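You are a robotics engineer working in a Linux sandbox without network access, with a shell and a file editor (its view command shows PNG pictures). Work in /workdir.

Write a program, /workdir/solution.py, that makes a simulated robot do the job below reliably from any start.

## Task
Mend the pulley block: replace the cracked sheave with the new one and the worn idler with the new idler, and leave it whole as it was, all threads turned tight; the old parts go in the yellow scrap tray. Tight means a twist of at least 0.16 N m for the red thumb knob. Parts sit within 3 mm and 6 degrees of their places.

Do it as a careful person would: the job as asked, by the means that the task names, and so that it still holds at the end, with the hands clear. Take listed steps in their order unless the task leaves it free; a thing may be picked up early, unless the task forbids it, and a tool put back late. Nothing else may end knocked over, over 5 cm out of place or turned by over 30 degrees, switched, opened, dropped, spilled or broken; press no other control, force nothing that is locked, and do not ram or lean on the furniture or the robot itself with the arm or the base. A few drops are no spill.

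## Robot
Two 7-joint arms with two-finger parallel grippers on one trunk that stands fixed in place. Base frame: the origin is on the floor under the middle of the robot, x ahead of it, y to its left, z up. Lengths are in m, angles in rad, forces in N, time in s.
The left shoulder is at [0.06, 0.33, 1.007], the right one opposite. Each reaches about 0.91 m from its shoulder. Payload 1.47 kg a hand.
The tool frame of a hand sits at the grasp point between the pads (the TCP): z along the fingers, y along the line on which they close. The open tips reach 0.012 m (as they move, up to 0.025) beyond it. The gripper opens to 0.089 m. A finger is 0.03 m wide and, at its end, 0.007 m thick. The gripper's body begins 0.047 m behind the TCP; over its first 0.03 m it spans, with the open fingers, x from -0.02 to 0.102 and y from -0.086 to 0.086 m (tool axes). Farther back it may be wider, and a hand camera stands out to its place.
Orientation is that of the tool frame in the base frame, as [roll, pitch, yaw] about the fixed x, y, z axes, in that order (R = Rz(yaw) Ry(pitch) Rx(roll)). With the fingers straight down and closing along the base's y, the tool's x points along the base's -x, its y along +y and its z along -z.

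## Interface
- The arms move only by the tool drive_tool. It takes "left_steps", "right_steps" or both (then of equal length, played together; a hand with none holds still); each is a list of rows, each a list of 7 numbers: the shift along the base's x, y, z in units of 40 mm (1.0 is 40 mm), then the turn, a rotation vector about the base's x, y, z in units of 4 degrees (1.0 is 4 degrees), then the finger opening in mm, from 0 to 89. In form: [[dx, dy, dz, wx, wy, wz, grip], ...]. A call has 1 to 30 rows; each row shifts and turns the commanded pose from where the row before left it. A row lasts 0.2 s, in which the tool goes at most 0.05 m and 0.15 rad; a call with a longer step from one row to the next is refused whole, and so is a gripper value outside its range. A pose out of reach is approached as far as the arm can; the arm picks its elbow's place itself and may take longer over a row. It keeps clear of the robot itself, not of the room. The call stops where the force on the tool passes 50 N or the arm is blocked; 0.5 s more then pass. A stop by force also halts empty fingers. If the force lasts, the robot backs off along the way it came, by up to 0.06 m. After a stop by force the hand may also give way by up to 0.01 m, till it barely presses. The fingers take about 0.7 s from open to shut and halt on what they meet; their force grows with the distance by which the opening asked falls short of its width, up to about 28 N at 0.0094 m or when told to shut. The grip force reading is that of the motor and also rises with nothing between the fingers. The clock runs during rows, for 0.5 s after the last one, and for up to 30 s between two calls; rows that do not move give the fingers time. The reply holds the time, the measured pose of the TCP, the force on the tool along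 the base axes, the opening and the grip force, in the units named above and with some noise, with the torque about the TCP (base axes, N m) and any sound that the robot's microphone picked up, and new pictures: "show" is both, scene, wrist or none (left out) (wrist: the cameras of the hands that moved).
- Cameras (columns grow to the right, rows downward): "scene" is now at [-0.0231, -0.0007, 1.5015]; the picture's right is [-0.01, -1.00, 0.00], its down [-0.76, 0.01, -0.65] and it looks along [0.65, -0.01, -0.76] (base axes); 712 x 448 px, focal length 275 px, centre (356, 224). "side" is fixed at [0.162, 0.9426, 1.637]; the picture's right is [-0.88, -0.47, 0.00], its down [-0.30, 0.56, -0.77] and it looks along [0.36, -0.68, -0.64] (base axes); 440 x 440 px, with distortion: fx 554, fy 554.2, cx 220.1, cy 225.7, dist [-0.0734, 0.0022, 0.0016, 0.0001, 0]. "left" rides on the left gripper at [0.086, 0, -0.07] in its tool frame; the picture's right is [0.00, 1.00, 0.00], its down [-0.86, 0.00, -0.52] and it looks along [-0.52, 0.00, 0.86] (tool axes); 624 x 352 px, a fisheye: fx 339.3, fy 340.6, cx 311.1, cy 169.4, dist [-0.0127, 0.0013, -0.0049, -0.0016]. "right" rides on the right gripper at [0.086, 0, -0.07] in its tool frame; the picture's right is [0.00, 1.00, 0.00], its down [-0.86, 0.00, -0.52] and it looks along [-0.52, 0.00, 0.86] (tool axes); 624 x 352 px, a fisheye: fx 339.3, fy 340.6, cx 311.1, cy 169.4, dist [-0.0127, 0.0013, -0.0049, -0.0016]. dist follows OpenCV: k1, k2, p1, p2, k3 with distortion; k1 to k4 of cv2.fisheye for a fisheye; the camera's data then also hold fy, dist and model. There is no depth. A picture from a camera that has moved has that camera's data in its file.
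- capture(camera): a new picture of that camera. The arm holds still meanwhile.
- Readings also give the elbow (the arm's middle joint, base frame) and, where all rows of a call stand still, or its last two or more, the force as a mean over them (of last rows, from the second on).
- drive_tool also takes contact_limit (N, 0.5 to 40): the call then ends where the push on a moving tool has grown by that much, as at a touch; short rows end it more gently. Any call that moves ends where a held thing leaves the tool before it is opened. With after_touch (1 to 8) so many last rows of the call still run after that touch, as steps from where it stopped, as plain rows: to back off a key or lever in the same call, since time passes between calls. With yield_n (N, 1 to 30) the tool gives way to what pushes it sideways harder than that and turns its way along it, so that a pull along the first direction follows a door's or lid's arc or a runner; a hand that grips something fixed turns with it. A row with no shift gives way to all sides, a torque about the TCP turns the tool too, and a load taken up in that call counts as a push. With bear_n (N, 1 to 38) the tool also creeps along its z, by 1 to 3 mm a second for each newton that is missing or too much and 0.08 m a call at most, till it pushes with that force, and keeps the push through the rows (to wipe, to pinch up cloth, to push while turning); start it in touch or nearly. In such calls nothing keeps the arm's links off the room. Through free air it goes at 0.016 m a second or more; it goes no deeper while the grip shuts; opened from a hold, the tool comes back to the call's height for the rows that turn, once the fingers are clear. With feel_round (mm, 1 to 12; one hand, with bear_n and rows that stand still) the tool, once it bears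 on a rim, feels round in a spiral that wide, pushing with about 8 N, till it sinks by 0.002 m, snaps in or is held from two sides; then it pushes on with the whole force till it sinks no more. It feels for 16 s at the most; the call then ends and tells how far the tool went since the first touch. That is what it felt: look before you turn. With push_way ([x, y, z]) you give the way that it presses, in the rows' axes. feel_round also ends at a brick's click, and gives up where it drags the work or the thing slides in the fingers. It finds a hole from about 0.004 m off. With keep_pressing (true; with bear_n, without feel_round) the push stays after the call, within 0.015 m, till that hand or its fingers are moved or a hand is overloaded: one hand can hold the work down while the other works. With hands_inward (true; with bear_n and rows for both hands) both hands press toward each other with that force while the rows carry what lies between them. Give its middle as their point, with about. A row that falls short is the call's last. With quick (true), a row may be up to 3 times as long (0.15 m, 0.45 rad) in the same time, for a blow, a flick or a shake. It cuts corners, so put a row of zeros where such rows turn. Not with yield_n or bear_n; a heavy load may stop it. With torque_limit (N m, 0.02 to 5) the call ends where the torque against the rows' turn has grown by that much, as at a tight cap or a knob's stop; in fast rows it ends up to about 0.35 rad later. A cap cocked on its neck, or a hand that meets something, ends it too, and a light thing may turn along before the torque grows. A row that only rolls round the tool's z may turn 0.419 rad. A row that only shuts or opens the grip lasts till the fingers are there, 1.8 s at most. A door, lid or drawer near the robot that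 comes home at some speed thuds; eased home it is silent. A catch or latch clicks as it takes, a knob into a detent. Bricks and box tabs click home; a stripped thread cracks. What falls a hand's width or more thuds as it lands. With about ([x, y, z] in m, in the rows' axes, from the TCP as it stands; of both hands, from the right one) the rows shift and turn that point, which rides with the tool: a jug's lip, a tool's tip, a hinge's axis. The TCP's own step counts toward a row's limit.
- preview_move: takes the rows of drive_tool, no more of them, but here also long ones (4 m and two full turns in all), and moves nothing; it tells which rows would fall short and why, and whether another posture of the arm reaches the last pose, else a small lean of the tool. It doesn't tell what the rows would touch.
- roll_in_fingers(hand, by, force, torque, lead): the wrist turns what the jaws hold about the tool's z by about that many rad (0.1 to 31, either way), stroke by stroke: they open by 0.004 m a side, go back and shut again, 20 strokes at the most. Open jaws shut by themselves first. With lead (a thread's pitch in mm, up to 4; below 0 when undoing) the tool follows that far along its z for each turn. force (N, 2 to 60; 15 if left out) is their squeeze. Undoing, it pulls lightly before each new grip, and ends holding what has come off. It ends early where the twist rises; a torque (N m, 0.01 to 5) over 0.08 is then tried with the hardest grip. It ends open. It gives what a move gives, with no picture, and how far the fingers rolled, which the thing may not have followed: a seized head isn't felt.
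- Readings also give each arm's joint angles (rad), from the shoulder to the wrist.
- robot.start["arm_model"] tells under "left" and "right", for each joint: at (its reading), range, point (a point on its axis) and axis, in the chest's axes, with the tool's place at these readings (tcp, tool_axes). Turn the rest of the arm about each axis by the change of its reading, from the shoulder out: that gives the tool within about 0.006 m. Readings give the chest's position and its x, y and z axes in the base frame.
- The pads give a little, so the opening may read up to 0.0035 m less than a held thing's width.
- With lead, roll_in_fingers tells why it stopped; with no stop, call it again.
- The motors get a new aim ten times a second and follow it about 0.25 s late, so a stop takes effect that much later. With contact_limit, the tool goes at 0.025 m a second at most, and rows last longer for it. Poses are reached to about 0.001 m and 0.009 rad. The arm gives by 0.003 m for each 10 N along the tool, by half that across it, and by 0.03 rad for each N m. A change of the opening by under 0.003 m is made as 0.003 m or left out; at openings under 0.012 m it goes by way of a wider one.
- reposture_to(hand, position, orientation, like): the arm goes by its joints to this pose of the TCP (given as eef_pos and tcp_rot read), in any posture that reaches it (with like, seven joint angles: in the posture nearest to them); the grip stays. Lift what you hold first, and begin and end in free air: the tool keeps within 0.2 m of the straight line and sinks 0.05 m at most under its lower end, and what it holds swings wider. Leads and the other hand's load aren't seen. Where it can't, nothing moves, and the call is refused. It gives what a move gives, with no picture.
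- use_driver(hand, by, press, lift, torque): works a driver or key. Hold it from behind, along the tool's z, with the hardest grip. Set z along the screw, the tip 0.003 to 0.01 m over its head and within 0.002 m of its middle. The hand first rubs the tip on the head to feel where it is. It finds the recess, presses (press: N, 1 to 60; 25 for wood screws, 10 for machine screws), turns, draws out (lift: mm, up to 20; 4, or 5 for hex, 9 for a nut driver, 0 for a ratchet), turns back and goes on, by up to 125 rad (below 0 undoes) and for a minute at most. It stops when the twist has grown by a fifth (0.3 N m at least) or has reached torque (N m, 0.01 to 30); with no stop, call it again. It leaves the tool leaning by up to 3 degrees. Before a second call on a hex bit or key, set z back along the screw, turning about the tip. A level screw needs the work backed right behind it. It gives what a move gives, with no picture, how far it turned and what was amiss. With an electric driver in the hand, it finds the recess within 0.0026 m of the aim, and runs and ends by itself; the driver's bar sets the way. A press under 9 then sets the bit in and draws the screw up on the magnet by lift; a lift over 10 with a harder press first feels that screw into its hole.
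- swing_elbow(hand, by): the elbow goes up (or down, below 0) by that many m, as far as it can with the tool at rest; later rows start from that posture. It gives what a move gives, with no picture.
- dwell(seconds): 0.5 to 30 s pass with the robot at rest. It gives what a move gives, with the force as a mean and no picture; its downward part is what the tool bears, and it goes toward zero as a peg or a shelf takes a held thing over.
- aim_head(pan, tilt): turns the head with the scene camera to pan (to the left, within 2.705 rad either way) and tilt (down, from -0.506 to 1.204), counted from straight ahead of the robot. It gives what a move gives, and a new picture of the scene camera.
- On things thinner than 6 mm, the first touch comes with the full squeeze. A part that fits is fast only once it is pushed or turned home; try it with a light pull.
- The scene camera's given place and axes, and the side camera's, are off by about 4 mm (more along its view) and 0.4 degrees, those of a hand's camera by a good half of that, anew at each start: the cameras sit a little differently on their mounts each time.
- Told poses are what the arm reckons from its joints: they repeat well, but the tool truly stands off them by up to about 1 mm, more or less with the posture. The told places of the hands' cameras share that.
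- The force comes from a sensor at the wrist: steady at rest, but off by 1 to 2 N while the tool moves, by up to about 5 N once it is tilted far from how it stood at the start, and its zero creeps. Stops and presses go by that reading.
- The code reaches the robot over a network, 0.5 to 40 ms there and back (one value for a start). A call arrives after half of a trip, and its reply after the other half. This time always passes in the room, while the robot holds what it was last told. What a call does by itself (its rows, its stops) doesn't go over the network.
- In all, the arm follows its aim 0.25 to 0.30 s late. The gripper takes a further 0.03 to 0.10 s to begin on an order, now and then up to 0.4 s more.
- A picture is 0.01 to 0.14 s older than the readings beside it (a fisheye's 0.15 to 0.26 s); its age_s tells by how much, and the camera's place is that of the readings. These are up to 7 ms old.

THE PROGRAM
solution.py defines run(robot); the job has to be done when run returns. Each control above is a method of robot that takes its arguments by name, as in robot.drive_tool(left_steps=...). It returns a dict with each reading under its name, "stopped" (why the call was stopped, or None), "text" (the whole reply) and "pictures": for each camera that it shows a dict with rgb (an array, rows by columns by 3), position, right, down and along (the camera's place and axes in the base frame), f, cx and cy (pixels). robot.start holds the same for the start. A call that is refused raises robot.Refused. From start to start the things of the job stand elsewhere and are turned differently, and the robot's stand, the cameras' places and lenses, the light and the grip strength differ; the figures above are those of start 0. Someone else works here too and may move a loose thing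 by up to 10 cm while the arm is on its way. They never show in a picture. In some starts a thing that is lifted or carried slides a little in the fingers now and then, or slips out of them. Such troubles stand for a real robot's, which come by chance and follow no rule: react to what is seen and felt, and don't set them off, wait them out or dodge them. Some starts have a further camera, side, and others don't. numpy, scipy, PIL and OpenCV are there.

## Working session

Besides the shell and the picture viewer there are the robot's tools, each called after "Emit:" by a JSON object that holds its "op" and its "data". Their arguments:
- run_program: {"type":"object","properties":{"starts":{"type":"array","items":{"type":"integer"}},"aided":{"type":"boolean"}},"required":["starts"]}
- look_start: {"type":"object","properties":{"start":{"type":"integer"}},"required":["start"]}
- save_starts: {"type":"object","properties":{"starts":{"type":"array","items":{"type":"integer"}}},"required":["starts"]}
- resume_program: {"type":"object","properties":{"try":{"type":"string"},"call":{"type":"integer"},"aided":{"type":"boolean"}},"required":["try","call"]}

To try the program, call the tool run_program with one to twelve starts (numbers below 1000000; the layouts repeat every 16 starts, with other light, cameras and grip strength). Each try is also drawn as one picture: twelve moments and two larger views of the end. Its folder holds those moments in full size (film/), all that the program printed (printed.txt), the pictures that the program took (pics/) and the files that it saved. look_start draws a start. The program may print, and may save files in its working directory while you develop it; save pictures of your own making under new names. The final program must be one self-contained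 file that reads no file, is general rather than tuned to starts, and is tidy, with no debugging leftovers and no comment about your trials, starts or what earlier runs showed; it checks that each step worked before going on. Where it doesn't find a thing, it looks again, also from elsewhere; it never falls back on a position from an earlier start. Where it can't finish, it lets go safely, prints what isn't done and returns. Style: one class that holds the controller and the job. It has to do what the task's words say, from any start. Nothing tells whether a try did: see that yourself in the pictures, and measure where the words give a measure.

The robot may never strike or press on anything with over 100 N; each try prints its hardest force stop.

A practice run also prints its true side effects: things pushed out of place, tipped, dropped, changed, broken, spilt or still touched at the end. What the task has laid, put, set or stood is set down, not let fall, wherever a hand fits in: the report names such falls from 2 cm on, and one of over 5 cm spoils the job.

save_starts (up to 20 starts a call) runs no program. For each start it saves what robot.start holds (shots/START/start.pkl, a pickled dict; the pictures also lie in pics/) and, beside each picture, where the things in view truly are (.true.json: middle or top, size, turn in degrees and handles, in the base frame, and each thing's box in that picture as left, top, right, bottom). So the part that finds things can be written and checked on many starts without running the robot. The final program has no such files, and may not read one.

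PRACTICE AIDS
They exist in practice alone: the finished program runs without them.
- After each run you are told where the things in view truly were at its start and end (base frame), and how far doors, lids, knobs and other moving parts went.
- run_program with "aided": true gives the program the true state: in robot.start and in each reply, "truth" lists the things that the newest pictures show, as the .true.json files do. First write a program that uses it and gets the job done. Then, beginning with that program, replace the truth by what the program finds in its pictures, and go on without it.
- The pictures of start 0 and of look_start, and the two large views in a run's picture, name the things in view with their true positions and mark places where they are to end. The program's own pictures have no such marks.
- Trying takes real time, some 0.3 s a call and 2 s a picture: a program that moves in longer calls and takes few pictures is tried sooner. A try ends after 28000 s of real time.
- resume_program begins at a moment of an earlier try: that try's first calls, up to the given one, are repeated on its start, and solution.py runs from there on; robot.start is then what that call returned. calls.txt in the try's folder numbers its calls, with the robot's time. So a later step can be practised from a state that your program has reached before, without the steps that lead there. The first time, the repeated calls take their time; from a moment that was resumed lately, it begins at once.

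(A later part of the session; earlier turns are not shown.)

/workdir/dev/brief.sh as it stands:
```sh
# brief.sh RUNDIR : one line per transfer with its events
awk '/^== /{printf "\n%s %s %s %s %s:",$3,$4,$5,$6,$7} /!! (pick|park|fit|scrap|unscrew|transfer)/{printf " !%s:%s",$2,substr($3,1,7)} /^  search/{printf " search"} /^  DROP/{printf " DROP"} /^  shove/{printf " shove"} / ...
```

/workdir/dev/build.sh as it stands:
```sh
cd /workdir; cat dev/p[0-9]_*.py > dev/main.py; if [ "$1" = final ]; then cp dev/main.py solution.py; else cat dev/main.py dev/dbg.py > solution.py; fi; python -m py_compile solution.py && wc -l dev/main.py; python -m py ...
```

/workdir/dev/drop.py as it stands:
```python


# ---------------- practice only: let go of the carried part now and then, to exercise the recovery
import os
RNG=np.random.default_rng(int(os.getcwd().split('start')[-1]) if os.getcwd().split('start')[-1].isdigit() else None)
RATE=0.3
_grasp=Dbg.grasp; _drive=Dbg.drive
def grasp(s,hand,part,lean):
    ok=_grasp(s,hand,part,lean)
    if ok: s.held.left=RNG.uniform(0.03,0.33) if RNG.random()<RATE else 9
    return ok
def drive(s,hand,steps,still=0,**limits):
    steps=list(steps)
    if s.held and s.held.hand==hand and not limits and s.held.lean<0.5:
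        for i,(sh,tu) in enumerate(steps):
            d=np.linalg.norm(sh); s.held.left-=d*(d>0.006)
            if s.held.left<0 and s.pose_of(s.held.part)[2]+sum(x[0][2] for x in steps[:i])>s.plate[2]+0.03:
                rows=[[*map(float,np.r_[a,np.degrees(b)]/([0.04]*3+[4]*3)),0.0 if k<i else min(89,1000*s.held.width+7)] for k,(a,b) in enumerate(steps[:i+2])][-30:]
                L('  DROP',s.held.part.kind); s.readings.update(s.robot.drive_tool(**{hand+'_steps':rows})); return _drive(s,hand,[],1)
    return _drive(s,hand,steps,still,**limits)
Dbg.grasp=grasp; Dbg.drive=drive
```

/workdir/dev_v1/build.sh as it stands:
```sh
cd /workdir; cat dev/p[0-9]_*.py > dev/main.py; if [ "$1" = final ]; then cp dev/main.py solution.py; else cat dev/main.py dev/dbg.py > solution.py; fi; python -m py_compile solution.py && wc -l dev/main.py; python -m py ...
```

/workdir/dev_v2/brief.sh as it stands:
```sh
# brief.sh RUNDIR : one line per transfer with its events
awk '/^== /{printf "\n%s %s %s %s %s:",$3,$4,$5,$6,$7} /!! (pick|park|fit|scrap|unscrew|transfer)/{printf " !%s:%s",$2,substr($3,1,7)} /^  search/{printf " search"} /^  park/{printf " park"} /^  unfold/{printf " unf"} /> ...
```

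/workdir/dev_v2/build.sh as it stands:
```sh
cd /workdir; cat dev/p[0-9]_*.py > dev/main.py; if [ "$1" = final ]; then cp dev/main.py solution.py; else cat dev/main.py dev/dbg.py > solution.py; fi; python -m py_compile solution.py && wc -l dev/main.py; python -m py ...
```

Emit:
{"op": "run_program", "data": {"starts": [22,23,24,27,20,21,25,26], "aided": true}}

```text
start 22: the program ran to its end; ended at 801 s after 542 calls; force stops 0; side effects: none; picture: runs/021_start22/film.png
truly, at the start (base frame, m): brass spacer middle [0.67, 0.167, 0.82], turned -90.0 degrees; new sheave middle [0.628, 0.481, 0.778], turned 136.0 degrees; brass spacer middle [0.67, 0.073, 0.791], turned -90.0 degrees; brass spacer middle [0.67, 0.073, 0.82], turned -90.0 degrees; new idler middle [0.641, 0.297, 0.781], turned 124.0 degrees; cable keeper middle [0.67, 0.12, 0.806], turned -90.0 degrees; cover bar middle [0.67, 0.12, 0.83], turned -90.0 degrees; red thumb knob middle [0.67, 0.167, 0.845], turned -90.0 degrees; red thumb knob middle [0.67, 0.073, 0.845], turned -90.0 degrees; cracked sheave middle [0.67, 0.167, 0.806], turned -90.0 degrees; worn idler middle [0.67, 0.073, 0.806], turned -90.0 degrees; scrap top [0.66, -0.14, 0.776], turned -90.0 degrees; pulley bracket middle [0.67, 0.12, 0.809], turned -90.0 degrees; yellow scrap tray middle [0.66, -0.14, 0.784], turned -90.0 degrees
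truly, at the end (base frame, m): brass spacer middle [0.67, 0.167, 0.82], turned -86.0 degrees; new sheave middle [0.67, 0.167, 0.806], turned -55.0 degrees; brass spacer middle [0.67, 0.074, 0.791], turned -90.0 degrees; brass spacer middle [0.67, 0.074, 0.82], turned -160.0 degrees; new idler middle [0.669, 0.073, 0.806], turned 124.0 degrees; cable keeper middle [0.67, 0.121, 0.806], turned -90.0 degrees; cover bar middle [0.67, 0.121, 0.83], turned -90.0 degrees; red thumb knob middle [0.67, 0.168, 0.845], turned 71.0 degrees; red thumb knob middle [0.67, 0.074, 0.845], turned -147.0 degrees; cracked sheave middle [0.661, -0.106, 0.785], turned -110.0 degrees; worn idler middle [0.66, -0.172, 0.785], turned -90.0 degrees; scrap top [0.66, -0.14, 0.776], turned -90.0 degrees
truly, parts that move: check scale tare button slides from 0 (shut) to 2 (open) mm: -0 at the start, -0 to -0 on the way, -0 at the end
The pulley block is mended.

start 23: the program ran to its end; ended at 783 s after 530 calls; force stops 0; side effects: none; picture: runs/021_start23/film.png
truly, at the start (base frame, m): new sheave middle [0.609, 0.351, 0.781], turned -168.0 degrees; new idler middle [0.744, 0.37, 0.781], turned 27.0 degrees; cable keeper middle [0.67, 0.12, 0.806], turned -90.0 degrees; cover bar middle [0.67, 0.12, 0.83], turned -90.0 degrees; red thumb knob middle [0.67, 0.167, 0.845], turned -90.0 degrees; red thumb knob middle [0.67, 0.073, 0.845], turned -90.0 degrees; cracked sheave middle [0.67, 0.167, 0.806], turned -90.0 degrees; worn idler middle [0.67, 0.073, 0.806], turned -90.0 degrees; scrap top [0.66, -0.14, 0.776], turned -90.0 degrees; yellow scrap tray middle [0.66, -0.14, 0.784], turned -90.0 degrees; pulley bracket middle [0.67, 0.12, 0.809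], turned -90.0 degrees; pulley board middle [0.7, 0.12, 0.766], turned -90.0 degrees
truly, at the end (base frame, m): new sheave middle [0.671, 0.167, 0.806], turned -17.0 degrees; new idler middle [0.67, 0.073, 0.806], turned 27.0 degrees; cable keeper middle [0.67, 0.12, 0.806], turned -90.0 degrees; cover bar middle [0.671, 0.121, 0.83], turned -90.0 degrees; red thumb knob middle [0.67, 0.167, 0.845], turned 66.0 degrees; red thumb knob middle [0.67, 0.073, 0.845], turned -148.0 degrees; cracked sheave middle [0.661, -0.106, 0.785], turned -111.0 degrees; worn idler middle [0.66, -0.173, 0.785], turned -80.0 degrees; scrap top [0.66, -0.14, 0.776], turned -90.0 degrees
truly, parts that move: check scale tare button slides from 0 (shut) to 2 (open) mm: -0 at the start, -0 to -0 on the way, -0 at the end
The pulley block is mended.

start 24: the program ran to its end; ended at 795 s after 529 calls; force stops 0; side effects: none; picture: runs/021_start24/film.png
truly, at the start (base frame, m): brass spacer middle [0.67, 0.017, 0.791], turned -90.0 degrees; brass spacer middle [0.67, 0.017, 0.82], turned -90.0 degrees; new sheave middle [0.681, 0.156, 0.781], turned -174.0 degrees; brass spacer middle [0.67, -0.077, 0.791], turned -90.0 degrees; brass spacer middle [0.67, -0.077, 0.82], turned -90.0 degrees; new idler middle [0.573, 0.204, 0.781], turned -40.0 degrees; cable keeper middle [0.67, -0.03, 0.806], turned -90.0 degrees; cover bar middle [0.67, -0.03, 0.83], turned -90.0 degrees; red thumb knob middle [0.67, 0.017, 0.845], turned -90.0 degrees; red thumb knob middle [0.67, -0.077, 0.845], turned -90.0 degrees; cracked sheave middle [0.67, 0.017, 0.806], turned -90.0 degrees; worn idler middle [0.67, -0.077, 0.806], turned -90.0 degrees; scrap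 top [0.66, -0.29, 0.776], turned -90.0 degrees; yellow scrap tray middle [0.66, -0.29, 0.784], turned -90.0 degrees; pulley bracket middle [0.67, -0.03, 0.809], turned -90.0 degrees; pulley board middle [0.7, -0.03, 0.766], turned -90.0 degrees
truly, at the end (base frame, m): brass spacer middle [0.67, 0.017, 0.791], turned -90.0 degrees; brass spacer middle [0.67, 0.017, 0.82], turned -78.0 degrees; new sheave middle [0.67, 0.017, 0.806], turned -25.0 degrees; brass spacer middle [0.67, -0.077, 0.791], turned -90.0 degrees; brass spacer middle [0.67, -0.077, 0.82], turned 178.0 degrees; new idler middle [0.67, -0.077, 0.806], turned 136.0 degrees; cable keeper middle [0.67, -0.03, 0.806], turned -90.0 degrees; cover bar middle [0.67, -0.03, 0.83], turned -89.0 degrees; red thumb knob middle [0.67, 0.017, 0.845], turned 106.0 degrees; red thumb knob middle [0.67, -0.077, 0.845], turned -94.0 degrees; cracked sheave middle [0.661, -0.32, 0.785], turned -70.0 degrees; worn idler middle [0.658, -0.26, 0.785], turned -70.0 degrees; scrap top [0.66, -0.29, 0.776], turned -90.0 degrees
The pulley block is mended.

start 27: the program ran to its end; ended at 993 s after 680 calls; force stops 0; side effects: none; picture: runs/021_start27/film.png
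truly, at the start (base frame, m): new sheave middle [0.735, 0.287, 0.781], turned -102.0 degrees; new idler middle [0.643, 0.387, 0.781], turned 97.0 degrees; cable keeper middle [0.67, 0.07, 0.806], turned -90.0 degrees; cover bar middle [0.67, 0.07, 0.83], turned -90.0 degrees; red thumb knob middle [0.67, 0.117, 0.845], turned -90.0 degrees; red thumb knob middle [0.67, 0.023, 0.845], turned -90.0 degrees; cracked sheave middle [0.67, 0.117, 0.806], turned -90.0 degrees; worn idler middle [0.67, 0.023, 0.806], turned -90.0 degrees; scrap top [0.66, -0.19, 0.776], turned -90.0 degrees; yellow scrap tray middle [0.66, -0.19, 0.784], turned -90.0 degrees; pulley bracket middle [0.67, 0.07, 0.809], turned -90.0 degrees; pulley board middle [0.7, 0.07, 0.766], turned -90.0 degrees
truly, at the end (base frame, m): new sheave middle [0.67, 0.117, 0.806], turned 39.0 degrees; new idler middle [0.669, 0.023, 0.806], turned 86.0 degrees; cable keeper middle [0.669, 0.07, 0.806], turned -90.0 degrees; cover bar middle [0.669, 0.071, 0.83], turned -90.0 degrees; red thumb knob middle [0.67, 0.117, 0.845], turned 70.0 degrees; red thumb knob middle [0.669, 0.023, 0.845], turned -1.0 degrees; cracked sheave middle [0.649, -0.16, 0.785], turned -70.0 degrees; worn idler middle [0.649, -0.222, 0.785], turned -80.0 degrees; scrap top [0.66, -0.19, 0.776], turned -90.0 degrees
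truly, parts that move: check scale tare button slides from 0 (shut) to 2 (open) mm: -0 at the start, -0 to -0 on the way, -0 at the end
The pulley block is mended.

start 20: the program ran to its end; ended at 799 s after 504 calls; force stops 0; side effects: none; picture: runs/021_start20/film.png
truly, at the start (base frame, m): new sheave middle [0.549, 0.074, 0.781], turned -45.0 degrees; new idler middle [0.526, 0.218, 0.781], turned -156.0 degrees; cable keeper middle [0.62, -0.08, 0.806], turned -90.0 degrees; cover bar middle [0.62, -0.08, 0.83], turned -90.0 degrees; red thumb knob middle [0.62, -0.033, 0.845], turned -90.0 degrees; red thumb knob middle [0.62, -0.127, 0.845], turned -90.0 degrees; cracked sheave middle [0.62, -0.033, 0.806], turned -90.0 degrees; worn idler middle [0.62, -0.127, 0.806], turned -90.0 degrees; scrap top [0.61, -0.34, 0.776], turned -90.0 degrees; yellow scrap tray middle [0.61, -0.34, 0.784], turned -90.0 degrees; pulley bracket middle [0.62, -0.08, 0.809], turned -90.0 degrees; pulley board middle [0.65, -0.08, 0.766], turned -90.0 degrees
truly, at the end (base frame, m): brass spacer middle [0.62, -0.034, 0.82], turned -93.0 degrees; new sheave middle [0.62, -0.034, 0.806], turned 94.0 degrees; brass spacer middle [0.62, -0.127, 0.82], turned 132.0 degrees; new idler middle [0.62, -0.128, 0.806], turned 73.0 degrees; cable keeper middle [0.62, -0.081, 0.806], turned -90.0 degrees; cover bar middle [0.62, -0.08, 0.83], turned -90.0 degrees; red thumb knob middle [0.62, -0.034, 0.845], turned 121.0 degrees; red thumb knob middle [0.62, -0.128, 0.845], turned -164.0 degrees; cracked sheave middle [0.611, -0.371, 0.785], turned -81.0 degrees; worn idler middle [0.608, -0.311, 0.785], turned -80.0 degrees; scrap top [0.61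, -0.34, 0.776], turned -90.0 degrees; yellow scrap tray middle [0.61, -0.34, 0.784], turned -90.0 degrees
The pulley block is mended.

start 21: the program ran to its end; ended at 801 s after 520 calls; force stops 0; side effects: none; picture: runs/021_start21/film.png
truly, at the start (base frame, m): brass spacer middle [0.62, 0.017, 0.82], turned -90.0 degrees; new sheave middle [0.622, 0.129, 0.781], turned -143.0 degrees; brass spacer middle [0.62, -0.077, 0.791], turned -90.0 degrees; new idler middle [0.561, 0.26, 0.781], turned -108.0 degrees; cable keeper middle [0.62, -0.03, 0.806], turned -90.0 degrees; cover bar middle [0.62, -0.03, 0.83], turned -90.0 degrees; red thumb knob middle [0.62, 0.017, 0.845], turned -90.0 degrees; red thumb knob middle [0.62, -0.077, 0.845], turned -90.0 degrees; cracked sheave middle [0.62, 0.017, 0.806], turned -90.0 degrees; worn idler middle [0.62, -0.077, 0.806], turned -90.0 degrees; scrap top [0.61, -0.29, 0.776], turned -90.0 degrees; yellow scrap tray middle [0.61, -0.29, 0.784], turned -90.0 degrees; pulley bracket middle [0.62, -0.03, 0.809], turned -90.0 degrees; pulley board middle [0.65, -0.03, 0.766], turned -90.0 degrees
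truly, at the end (base frame, m): brass spacer middle [0.62, 0.016, 0.82], turned -88.0 degrees; new sheave middle [0.62, 0.016, 0.806], turned -64.0 degrees; brass spacer middle [0.62, -0.077, 0.791], turned -90.0 degrees; new idler middle [0.62, -0.077, 0.806], turned 62.0 degrees; cable keeper middle [0.62, -0.03, 0.806], turned -90.0 degrees; cover bar middle [0.621, -0.031, 0.83], turned -90.0 degrees; red thumb knob middle [0.62, 0.017, 0.845], turned 69.0 degrees; red thumb knob middle [0.62, -0.077, 0.845], turned -98.0 degrees; cracked sheave middle [0.611, -0.319, 0.785], turned -80.0 degrees; worn idler middle [0.608, -0.261, 0.785], turned -80.0 degrees; scrap top [0.61, -0.29, 0.776], turned -90.0 degrees
The pulley block is mended.

start 25: the program ran to its end; ended at 827 s after 577 calls; force stops 0; side effects: none; picture: runs/021_start25/film.png
truly, at the start (base frame, m): new sheave middle [0.553, 0.36, 0.781], turned -9.0 degrees; new idler middle [0.69, 0.192, 0.781], turned -121.0 degrees; cable keeper middle [0.62, 0.02, 0.806], turned -90.0 degrees; cover bar middle [0.62, 0.02, 0.83], turned -90.0 degrees; red thumb knob middle [0.62, 0.067, 0.845], turned -90.0 degrees; red thumb knob middle [0.62, -0.027, 0.845], turned -90.0 degrees; cracked sheave middle [0.62, 0.067, 0.806], turned -90.0 degrees; worn idler middle [0.62, -0.027, 0.806], turned -90.0 degrees; scrap top [0.61, -0.24, 0.776], turned -90.0 degrees; yellow scrap tray middle [0.61, -0.24, 0.784], turned -90.0 degrees; pulley bracket middle [0.62, 0.02, 0.809], turned -90.0 degrees; pulley board middle [0.65, 0.02, 0.766], turned -90.0 degrees
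truly, at the end (base frame, m): new sheave middle [0.621, 0.067, 0.806], turned 134.0 degrees; new idler middle [0.62, -0.027, 0.806], turned 36.0 degrees; cable keeper middle [0.62, 0.02, 0.806], turned -90.0 degrees; cover bar middle [0.621, 0.019, 0.83], turned -90.0 degrees; red thumb knob middle [0.62, 0.067, 0.845], turned 67.0 degrees; red thumb knob middle [0.62, -0.027, 0.845], turned 121.0 degrees; cracked sheave middle [0.61, -0.21, 0.785], turned -81.0 degrees; worn idler middle [0.609, -0.271, 0.785], turned -80.0 degrees; scrap top [0.61, -0.24, 0.776], turned -90.0 degrees
truly, parts that move: check scale tare button slides from 0 (shut) to 2 (open) mm: -0 at the start, -0 to -0 on the way, -0 at the end
The pulley block is mended.

start 26: the program ran to its end; ended at 889 s after 590 calls; force stops 0; side effects: none; picture: runs/021_start26/film.png
truly, at the start (base frame, m): new sheave middle [0.556, 0.311, 0.781], turned -11.0 degrees; new idler middle [0.661, 0.246, 0.781], turned -134.0 degrees; cable keeper middle [0.62, -0.03, 0.806], turned -90.0 degrees; cover bar middle [0.62, -0.03, 0.83], turned -90.0 degrees; red thumb knob middle [0.62, 0.017, 0.845], turned -90.0 degrees; red thumb knob middle [0.62, -0.077, 0.845], turned -90.0 degrees; cracked sheave middle [0.62, 0.017, 0.806], turned -90.0 degrees; worn idler middle [0.62, -0.077, 0.806], turned -90.0 degrees; scrap top [0.61, -0.29, 0.776], turned -90.0 degrees; yellow scrap tray middle [0.61, -0.29, 0.784], turned -90.0 degrees; pulley bracket middle [0.62, -0.03, 0.809], turned -90.0 degrees; pulley board middle [0.65, -0.03, 0.766], turned -90.0 degrees
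truly, at the end (base frame, m): new sheave middle [0.621, 0.017, 0.806], turned 139.0 degrees; new idler middle [0.621, -0.077, 0.806], turned 35.0 degrees; cable keeper middle [0.621, -0.03, 0.806], turned -90.0 degrees; cover bar middle [0.621, -0.03, 0.83], turned -90.0 degrees; red thumb knob middle [0.621, 0.017, 0.845], turned 104.0 degrees; red thumb knob middle [0.621, -0.077, 0.845], turned -98.0 degrees; cracked sheave middle [0.611, -0.32, 0.785], turned -81.0 degrees; worn idler middle [0.609, -0.26, 0.785], turned -80.0 degrees; scrap top [0.61, -0.29, 0.776], turned -90.0 degrees
truly, parts that move: check scale tare button slides from 0 (shut) to 2 (open) mm: -0 at the start, -0 to -0 on the way, -0 at the end
The pulley block is mended.
```

```bash
cd /workdir; for s in 22 23 24 27 20 21 25 26; do echo "--- $s"; sh dev/brief.sh 021_start$s | grep -E 'DROP|!|shove|-F|\.\.\.\.' ; done; grep -h '> tighten' runs/021_*/log.txt
```

```text
--- 22
new sheave pin t439 : park set_down-F search
--- 23
--- 24
bar board t286  : !pick:Slipped park
--- 27
new sheave pin t462 :..........
bar pin t590  : close_in-F search shove search !fit:Slipped search shove search shove search
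--- 20
--- 21
--- 25
new idler pin t423 : unf !pick:Slipped search.
knob pin t689  : unf......
--- 26
new sheave pin t462 :....
spacer pin t508  : search search....
knob pin t756  : unf....
  > tighten True Tz 0.29 zero 0.02 raised 0.0
  > tighten True Tz 0.26 zero 0.0 raised 0.0
  > tighten True Tz 0.28 zero 0.0 raised 0.0
  > tighten True Tz 0.29 zero 0.0 raised 0.0
  > tighten True Tz 0.27 zero 0.01 raised 0.0
  > tighten True Tz 0.29 zero 0.02 raised 0.1
  > tighten True Tz 0.26 zero -0.01 raised 0.0
  > tighten True Tz 0.27 zero -0.01 raised 0.0
  > tighten True Tz 0.27 zero -0.01 raised 0.0
  > tighten True Tz 0.27 zero 0.0 raised 0.0
  > tighten True Tz 0.3 zero 0.0 raised 0.0
  > tighten True Tz 0.24 zero -0.02 raised 0.0
  > tighten True Tz 0.27 zero -0.01 raised 0.0
  > tighten True Tz 0.24 zero -0.06 raised 0.0
  > tighten True Tz 0.28 zero 0.0 raised 0.0
  > tighten True Tz 0.26 zero 0.0 raised 0.1
```

View /workdir/runs/021_start27/film.png

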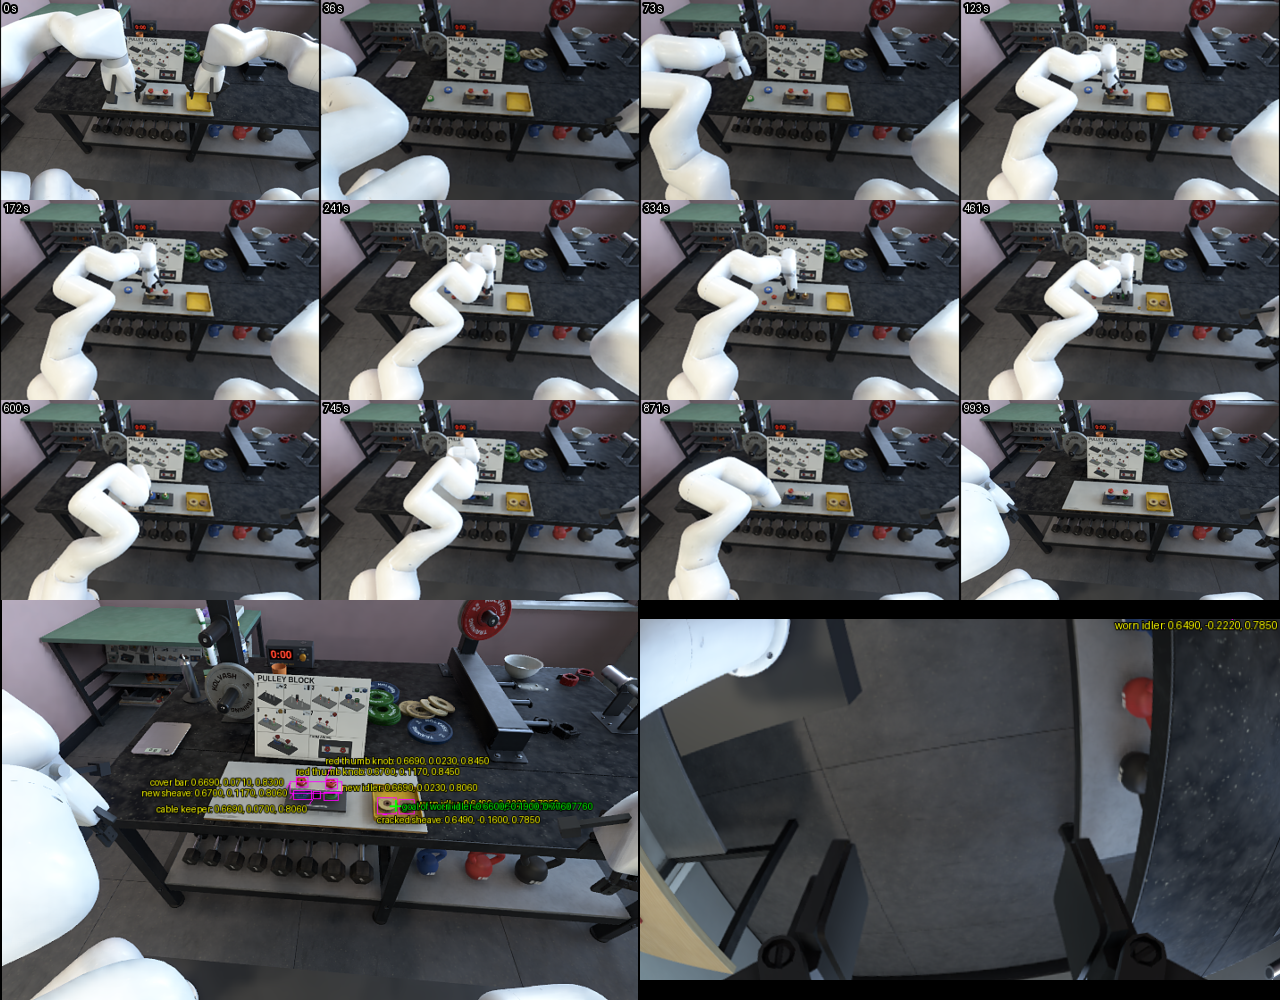

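```bash
cd /workdir && grep -c DROP solution.py; cp -r dev dev_v3; sed -i 's/python -m pyflakes dev\/main.py 2>\/dev\/null/python -m pyflakes dev\/main.py 2>\/dev\/null; true/' dev/build.sh; awk '/== transfer bar pin/,/== transfer knob pin/' runs/021_start27/log.txt | grep -v '^    #' | cut -c1-190 | head -90
```

```text
0
== transfer bar pin t590
  pick bar pin t590
  > plan_pick left lean 0.0 yaw 270 open 0.047 cost 2.06 direct True
  > locate knob at [665.2 230.2 771.1] rpy[   0.     0.  2248.9] ERR [-0.8 -0.8 -0.9] tyaw 122.0 tilt 0 score 0.87
  > locate bar at [579.8 161.  771.1] rpy[0.  0.  0.4] ERR [-1.2 -0.  -0.9] tyaw 1.0 tilt 0 score 0.98
  > locate bar at [580.4 159.2 771.1] rpy[0.  0.  0.4] ERR [-0.6 -1.8 -0.9] tyaw 1.0 tilt 0 score 0.97
  > close_in False
  search bar left t603
  > locate bar at [586.7 161.  771.1] rpy[0.  0.  0.4] ERR [-1.3 -1.  -0.9] tyaw 1.0 tilt 0 score 0.97
  > examine bar at [587.  160.8 771.1] rpy[0.  0.  0.4] ERR [-1.  -1.2 -0.9] tyaw 1.0 tilt 0 sure True
  > plan_pick None
  shove bar t610
  > plan_shove {'cost': np.float64(4.323623377456855), 'hand': 'left', 'lean': 0.2, 'yaw': np.float64(3.1415926535897856), 'start': array([0.6, 0.1, 0.8]), 'shift': array([-0.,  0.,  0.])}
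  search bar left t624
  > locate bar at [588.9 188.2 771.1] rpy[ 0.   0.  -1.4] ERR [-1.1 -1.8 -0.9] tyaw -1.0 tilt 0 score 0.97
  > examine bar at [588.9 188.  771.1] rpy[ 0.   0.  -1.4] ERR [-1.1 -2.  -0.9] tyaw -1.0 tilt 0 sure True
  > plan_pick left lean 0.0 yaw 269 open 0.047 cost 1.94 direct True
  > locate knob at [665.1 229.5 771.1] rpy[   0.     0.  2243.8] ERR [-0.9 -1.5 -0.9] tyaw 122.0 tilt 0 score 0.89
  > locate bar at [588.6 188.4 771.1] rpy[ 0.   0.  -1.3] ERR [-1.4 -1.6 -0.9] tyaw -1.0 tilt 0 score 0.97
  > locate bar at [589.1 187.6 771.1] rpy[ 0.   0.  -1.4] ERR [-0.9 -2.4 -0.9] tyaw -1.0 tilt 0 score 0.97
  > close_in True
  > measure_grip bar at [589.  187.9 771.1] rpy[ 0.   0.  -1.5] ERR [-1.  -2.1 -0.9] tyaw -1.0 tilt 0 score 0.95 off [ 0.3  0.  26.4]
  lift_off left bar t643
  fit bar t645
  !! carry Slipped()
  !! fit Slipped()
  recover bar pin t647
  search bar left t648
  > locate bar at [594.1 108.5 771.1] rpy[ 0.   0.  14.1] ERR [-8.9 -0.5 -0.9] tyaw 18.0 tilt 15 score 0.68
  > examine bar at [600.1 107.3 778. ] rpy[  0.7 -12.6  14.8] ERR [-2.9 -1.7  6. ] tyaw 18.0 tilt 15 sure True
  pick bar pin t658
  > plan_pick None
  shove bar t658
  > plan_shove {'cost': np.float64(25.83349545607616), 'hand': 'left', 'lean': 0.0, 'yaw': np.float64(3.3161255787892183), 'start': array([0.6, 0.2, 0.8]), 'shift': array([ 0., -0.,  0.])}
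  search bar left t672
  > locate bar at [588.8  83.7 771.1] rpy[0.  0.  3.8] ERR [-1.2 -1.3 -0.9] tyaw 4.0 tilt 0 score 0.97
  > examine bar at [588.9  83.6 771.1] rpy[0.  0.  3.8] ERR [-1.1 -1.4 -0.9] tyaw 4.0 tilt 0 sure True
  > plan_pick None
  shove bar t681
  > plan_shove {'cost': np.float64(2.8190923896313165), 'hand': 'left', 'lean': 0.4, 'yaw': np.float64(3.1415926535897856), 'start': array([ 0.6, -0. ,  0.8]), 'shift': array([-0. ,  0.1,  0
  search bar left t699
  > locate bar at [600.2 192.  771.1] rpy[ 0.   0.  -9.4] ERR [-0.8 -1.  -0.9] tyaw -9.0 tilt 0 score 0.98
  > examine bar at [600.2 191.9 771.1] rpy[ 0.   0.  -9.4] ERR [-0.8 -1.1 -0.9] tyaw -9.0 tilt 0 sure True
  > plan_pick left lean 0.0 yaw 261 open 0.047 cost 1.71 direct True
  > locate knob at [665.5 229.1 771.1] rpy[   0.     0.  2245.9] ERR [-0.5 -1.9 -0.9] tyaw 122.0 tilt 0 score 0.90
  > locate bar at [600.3 191.7 771.1] rpy[ 0.   0.  -9.3] ERR [-0.7 -1.3 -0.9] tyaw -9.0 tilt 0 score 0.98
  > locate bar at [600.2 191.2 771.1] rpy[ 0.   0.  -9.4] ERR [-0.8 -1.8 -0.9] tyaw -9.0 tilt 0 score 0.97
  > close_in True
  > measure_grip bar at [600.1 191.2 771.1] rpy[ 0.   0.  -9.4] ERR [-0.9 -1.8 -0.9] tyaw -9.0 tilt 0 score 0.97 off [ 0.2  0.  26.8]
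  lift_off left bar t717
  fit bar t719
  > measure_slide bar at [667.4  69.1 872. ] rpy[ 0.   0.  -0.5] ERR [-1.6 -1.9 -1. ] tyaw 0.0 tilt 0 score 0.95 off [ 0.2  0.  26.8]
  > carry [0. 0.] turn -0 yaw 270 lean 0.0
  > follow_plate plate at [667.7  68.9 771.1] rpy[ 0.   0.  -0.5] ERR [-1.3 -1.1 -0.9] tyaw 0.0 tilt 0 score 0.74
  > thread_on True
  release pin t728
== transfer knob pin t730
```

```bash
cd /workdir && awk '/== transfer bar pin/,/== transfer knob pin/' runs/021_start27/log.txt | cut -c1-210 | head -32; awk '/== transfer bar board/,/== transfer spacer board/' runs/021_start27/log.txt | grep -v '^    #' | cut -c1-190 | head -30
```

```text
== transfer bar pin t590
  pick bar pin t590
  > plan_pick left lean 0.0 yaw 270 open 0.047 cost 2.06 direct True
    #419 t592 l n6 d[0. 0. 0.] w140 g47 -> [667.6  21.6 899.5] F [ 0.1 -0.2  0.2] Tz 0.0 W46.8 J [ 0.8  1.  -0.8  1.3] 
    #420 t594 l n8 d[-87.3 138.6  -0.4] w30 g47 -> [580.  160.8 898.6] F [ 0.4 -0.1  0. ] Tz 0.0 W46.8 J [ 1.3  0.6 -1.2  1.4] 
    #421 look left pick
  > locate knob at [665.2 230.2 771.1] rpy[   0.     0.  2248.9] ERR [-0.8 -0.8 -0.9] tyaw 122.0 tilt 0 score 0.87
  > locate bar at [579.8 161.  771.1] rpy[0.  0.  0.4] ERR [-1.2 -0.  -0.9] tyaw 1.0 tilt 0 score 0.98
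    #422 t596 l n6 d[ -0.2   0.2 -80.8] w1 g47 -> [579.9 161.  818.1] F [ 0.3 -0.2  0.1] Tz 0.0 W46.8 J [ 1.2  0.8 -1.   1.4] 
    #423 look left approach
  > locate bar at [580.4 159.2 771.1] rpy[0.  0.  0.4] ERR [-0.6 -1.8 -0.9] tyaw 1.0 tilt 0 score 0.97
    #424 t597 l n2 d[ 0.5 -1.8 -6.3] w-0 g47 -> [581.1 158.7 811.9] F [ 0.3 -0.2  0. ] Tz 0.0 W46.8 J [ 1.2  0.8 -1.   1.4] 
    #425 t598 l n1 d[-0.7  0.5  0. ] w0 g47 -> [579.9 159.5 811.9] F [ 0.2 -0.1  0.1] Tz 0.0 W46.8 J [ 1.2  0.8 -1.   1.4] 
    #426 t600 l n4 d[  0.    0.  -14.1] w0 g47 con=4.0 -> [580.8 159.2 800.4] F [-0.1 -0.1  0.9] Tz 0.0 W46.8 J [ 1.2  0.8 -1.   1.4] stopped in row 4 (left hand): the force on the tool changed by as much as wa
    #427 t600 l n1 d[0. 0. 1.] w0 g47 -> [580.1 159.1 801.7] F [ 0.3 -0.1  0.2] Tz 0.0 W46.8 J [ 1.2  0.8 -1.   1.4] 
    #428 t602 l n1 d[0. 0. 0.] w0 g0 -> [581.1 160.2 803.4] F [0.9 0.6 3.3] Tz 0.0 W0.0 J [ 1.2  0.8 -1.   1.4] 
    #429 t603 l n1 d[0. 0. 0.] w0 g47 -> [579.9 159.8 801. ] F [0.4 0.1 0.1] Tz 0.0 W47.7 J [ 1.2  0.8 -1.   1.4] 
  > close_in False
  search bar left t603
    #430 t604 l n4 d[ 0.   0.  98.1] w-0 g89 -> [580.2 159.1 899.1] F [ 0.3 -0.1  0.1] Tz -0.01 W88.3 J [ 1.3  0.6 -1.2  1.5] 
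    #431 t606 l n5 d[0. 0. 0.] w-98 g89 -> [579.9 159.2 899.6] F [ 0.4 -0.2  0.1] Tz -0.01 W88.3 J [ 1.   0.5 -0.8 -0.1] 
    #432 t607 l n3 d[ 0.5  0.  39.5] w-0 g89 -> [580.3 159.2 939. ] F [ 0.2 -0.1 -0.1] Tz 0.0 W88.3 J [ 1.1  0.4 -0.9 -0.1] 
    #433 look left search
  > locate bar at [586.7 161.  771.1] rpy[0.  0.  0.4] ERR [-1.3 -1.  -0.9] tyaw 1.0 tilt 0 score 0.97
    #434 t608 l n6 d[0. 0. 0.] w-136 g89 -> [580.8 159.6 939.1] F [0.4 0.  0.1] Tz 0.0 W88.3 J [ 0.7  0.3 -0.5 -2.3] 
    #435 t610 l n5 d[  5.9   1.4 -40. ] w-1 g89 -> [586.8 160.8 898.7] F [ 0.3 -0.2  0. ] Tz 0.0 W88.3 J [ 0.8  0.4 -0.5 -2.4] 
    #436 look left examine
  > examine bar at [587.  160.8 771.1] rpy[0.  0.  0.4] ERR [-1.  -1.2 -0.9] tyaw 1.0 tilt 0 sure True
  > plan_pick None
  shove bar t610
  > plan_shove {'cost': np.float64(4.323623377456855), 'hand': 'left', 'lean': 0.2, 'yaw': np.float64(3.1415926535897856), 'start': array([0.6, 0.1, 0.8]), 'shift': array([-0.,  0.,  0.])}
    #437 t613 l n6 d[0. 0. 0.] w126 g0 -> [586.1 160.8 898.6] F [ 0.3 -0.2 -0.1] Tz 0.0 W0.0 J [ 1.1  0.5 -0.9 -0.3] 
== transfer bar board t306
  pick bar board t306
  > plan_pick left lean 0.0 yaw 270 open 0.047 cost 3.81 direct False
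  > follow_plate plate at [667.7  68.8 771.1] rpy[ 0.   0.  -0.4] ERR [-1.3 -1.2 -0.9] tyaw 0.0 tilt 0 score 0.79
  > close_in True
  lift_off left bar t313
  park bar t315
  > measure_slide bar at [579.4 160.  871.7] rpy[ 0.   0.  -0.4] ERR [-1.6 -1.  -0.3] tyaw 0.0 tilt 1 score 0.80 off [ 0.4  0.  26.6]
  > carry [-87.5  91.3] turn -0 yaw 270 lean 0.0
  > locate knob at [665.5 228.9 771.1] rpy[   0.     0.  2248.5] ERR [-0.5 -2.1 -0.9] tyaw 122.0 tilt 0 score 0.85
  release loose t322
  > set_down True
  > follow_plate plate at [667.2  68.6 771.1] rpy[ 0.   0.  -0.3] ERR [-1.8 -1.4 -0.9] tyaw 0.0 tilt 0 score 0.86
== transfer spacer board t328
```

```bash
cd /workdir && sh dev/build.sh; cat dev/main.py dev/dbg.py dev/drop.py > solution.py; python -m py_compile solution.py; grep -c DROP solution.py; cat dev/t9.py dev/off.py
```

```text
1501 dev/main.py
1
from off import *
import json,sys
class R:
    Refused=KeyError
    def __init__(s,d): s.start=d
    def capture(s,camera): return s.start
    def aim_head(s,**k): return {}
for s in map(int,sys.argv[1:]):
    d=pickle.load(open(f'shots/{s}/start.pkl','rb')); m=PulleyMender(R(d)); m.rest=lambda h:None
    t=time.time()
    try: m.survey()
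    except Unfinished as e: print(s,e); continue
    print('START',s,m.plate[:3],m.board[:3]-m.plate[:3],m.tray.pose[:2]-m.plate[:2],[p.pose[:2] for p in m.parts[-3:-1]],'%.1fs'%(time.time()-t))
    o=[]
    for kinds,goal in ((('knob','bar','spacer'),'board'),(('old idler','old sheave'),'tray'),(('new idler','new sheave','spacer','bar','knob'),'pin')):
        for p in m.named(*kinds):
            t=time.time(); pl=m.plan_pick(p,goal); m.busy=pl.hand
            m.held=SimpleNamespace(hand=pl.hand,lean=pl.lean,turn=m.pose_of(p)[5]-pl.yaw,part=p)
            if goal=='board': pose,yaw=m.best_delivery(pl.hand,p,pl.lean,m.held.turn,'board')[1:]; p.where='loose'; c=0
            else: c,pose,yaw=m.best_delivery(pl.hand,p,pl.lean,m.held.turn,goal); p.where=goal
            if pose is None: o.append(f'{p.kind} RELAY'); continue
            p.pose=pose; p.spot=m.own_axes(m.tray.pose,pose)
            o.append(f'{p.kind[-6:]} {pl.hand[0]}{pl.lean or ""} y{np.degrees(pl.yaw):.0f} c{pl.cost:.1f}>{((pose-m.plate)[:2]*1e3).round().astype(int)} y{np.degrees(yaw):.0f}'+(f' T{np.degrees(pose[5]):.0f}' if p.kind=='bar' else '')+(f' {time.time()-t:.1f}s' if time.time()-t>1 else ''))
    print('  ',' | '.join(o))
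# offline harness
import os,pickle,glob,numpy as np,cv2,time
np.set_printoptions(precision=2,suppress=True,linewidth=220)
src=''.join(open(f).read() for f in sorted(glob.glob('/workdir/dev/p[0-9]_*.py')))
exec(src)
class Off(PulleyMender):
    def __init__(s): s.lens={'left':np.zeros(10),'right':np.zeros(10)}; s.readings={}
    def position(s,h): return np.array(s.readings[h+'_eef_pos'])
    def rotation(s,h): return Rotation.from_euler('xyz',s.readings[h+'_tcp_rot']).as_matrix()
    def width(s,h): return s.readings[h+'_grip_width']
    def finger_reach(s,w): return np.interp(w*1000,[0,10,20,34,46,58,70,89],[24.4,25.1,25.3,24.7,23.2,21.4,18.7,12.1])/1000
    def load(s,f,state=True):
        d=pickle.load(open(f,'rb')); s.readings=d; p=d['pic']
        if 'png' in d: p['rgb']=cv2.imdecode(d['png'],1)
        if state and 'state' in d: vars(s).update(d['state'])
        h=None if p.get('dist') is None else min(('left','right'),key=lambda h:np.linalg.norm(s.position(h)-p['position']))
        v=s.make_view(p,h); v.truth=d.get('truth'); v.name=f; v.d=d; return v
    def draw(s,v,items,sc=2):
        im=cv2.resize(np.clip(v.rgb,0,255).astype(np.uint8)[...,::-1],None,fx=sc,fy=sc,interpolation=cv2.INTER_CUBIC)
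        for k,p in items:
            _,px,n,seen,_=s.edges(v,k,np.array(p,float)[None])
            for q,o in zip(px[0],seen[0]): cv2.circle(im,tuple(int(t) for t in np.round(((q+.5)*sc-.5)*16)),12,(0,255,255) if o else (255,0,255),-1,cv2.LINE_AA,4)
        cv2.putText(im,'/'.join(v.name.split('/')[-2:]),(4,14),0,0.45,(0,255,255),1)
        return im
def grid(ims,cols,out='pics/m.png'):
    H=max(i.shape[0] for i in ims);W=max(i.shape[1] for i in ims)
    ims=[cv2.copyMakeBorder(i,0,H-i.shape[0],0,W-i.shape[1],0) for i in ims]
    while len(ims)%cols: ims.append(np.zeros_like(ims[0]))
    cv2.imwrite(out,np.vstack([np.hstack(ims[r:r+cols]) for r in range(0,len(ims),cols)]))
def true(v,name,near=None):
    ts=[t for t in v.truth if t['name']==name]
    if not ts: return None
    near=v.tcp[:2] if near is None else near
    t=min(ts,key=lambda t:np.hypot(*(np.array(t['centre'][:2])-near)))
    return np.r_[t['centre'][:2],t['foot_top_z'][0],0,0,np.radians(t['yaw']+90)]
```

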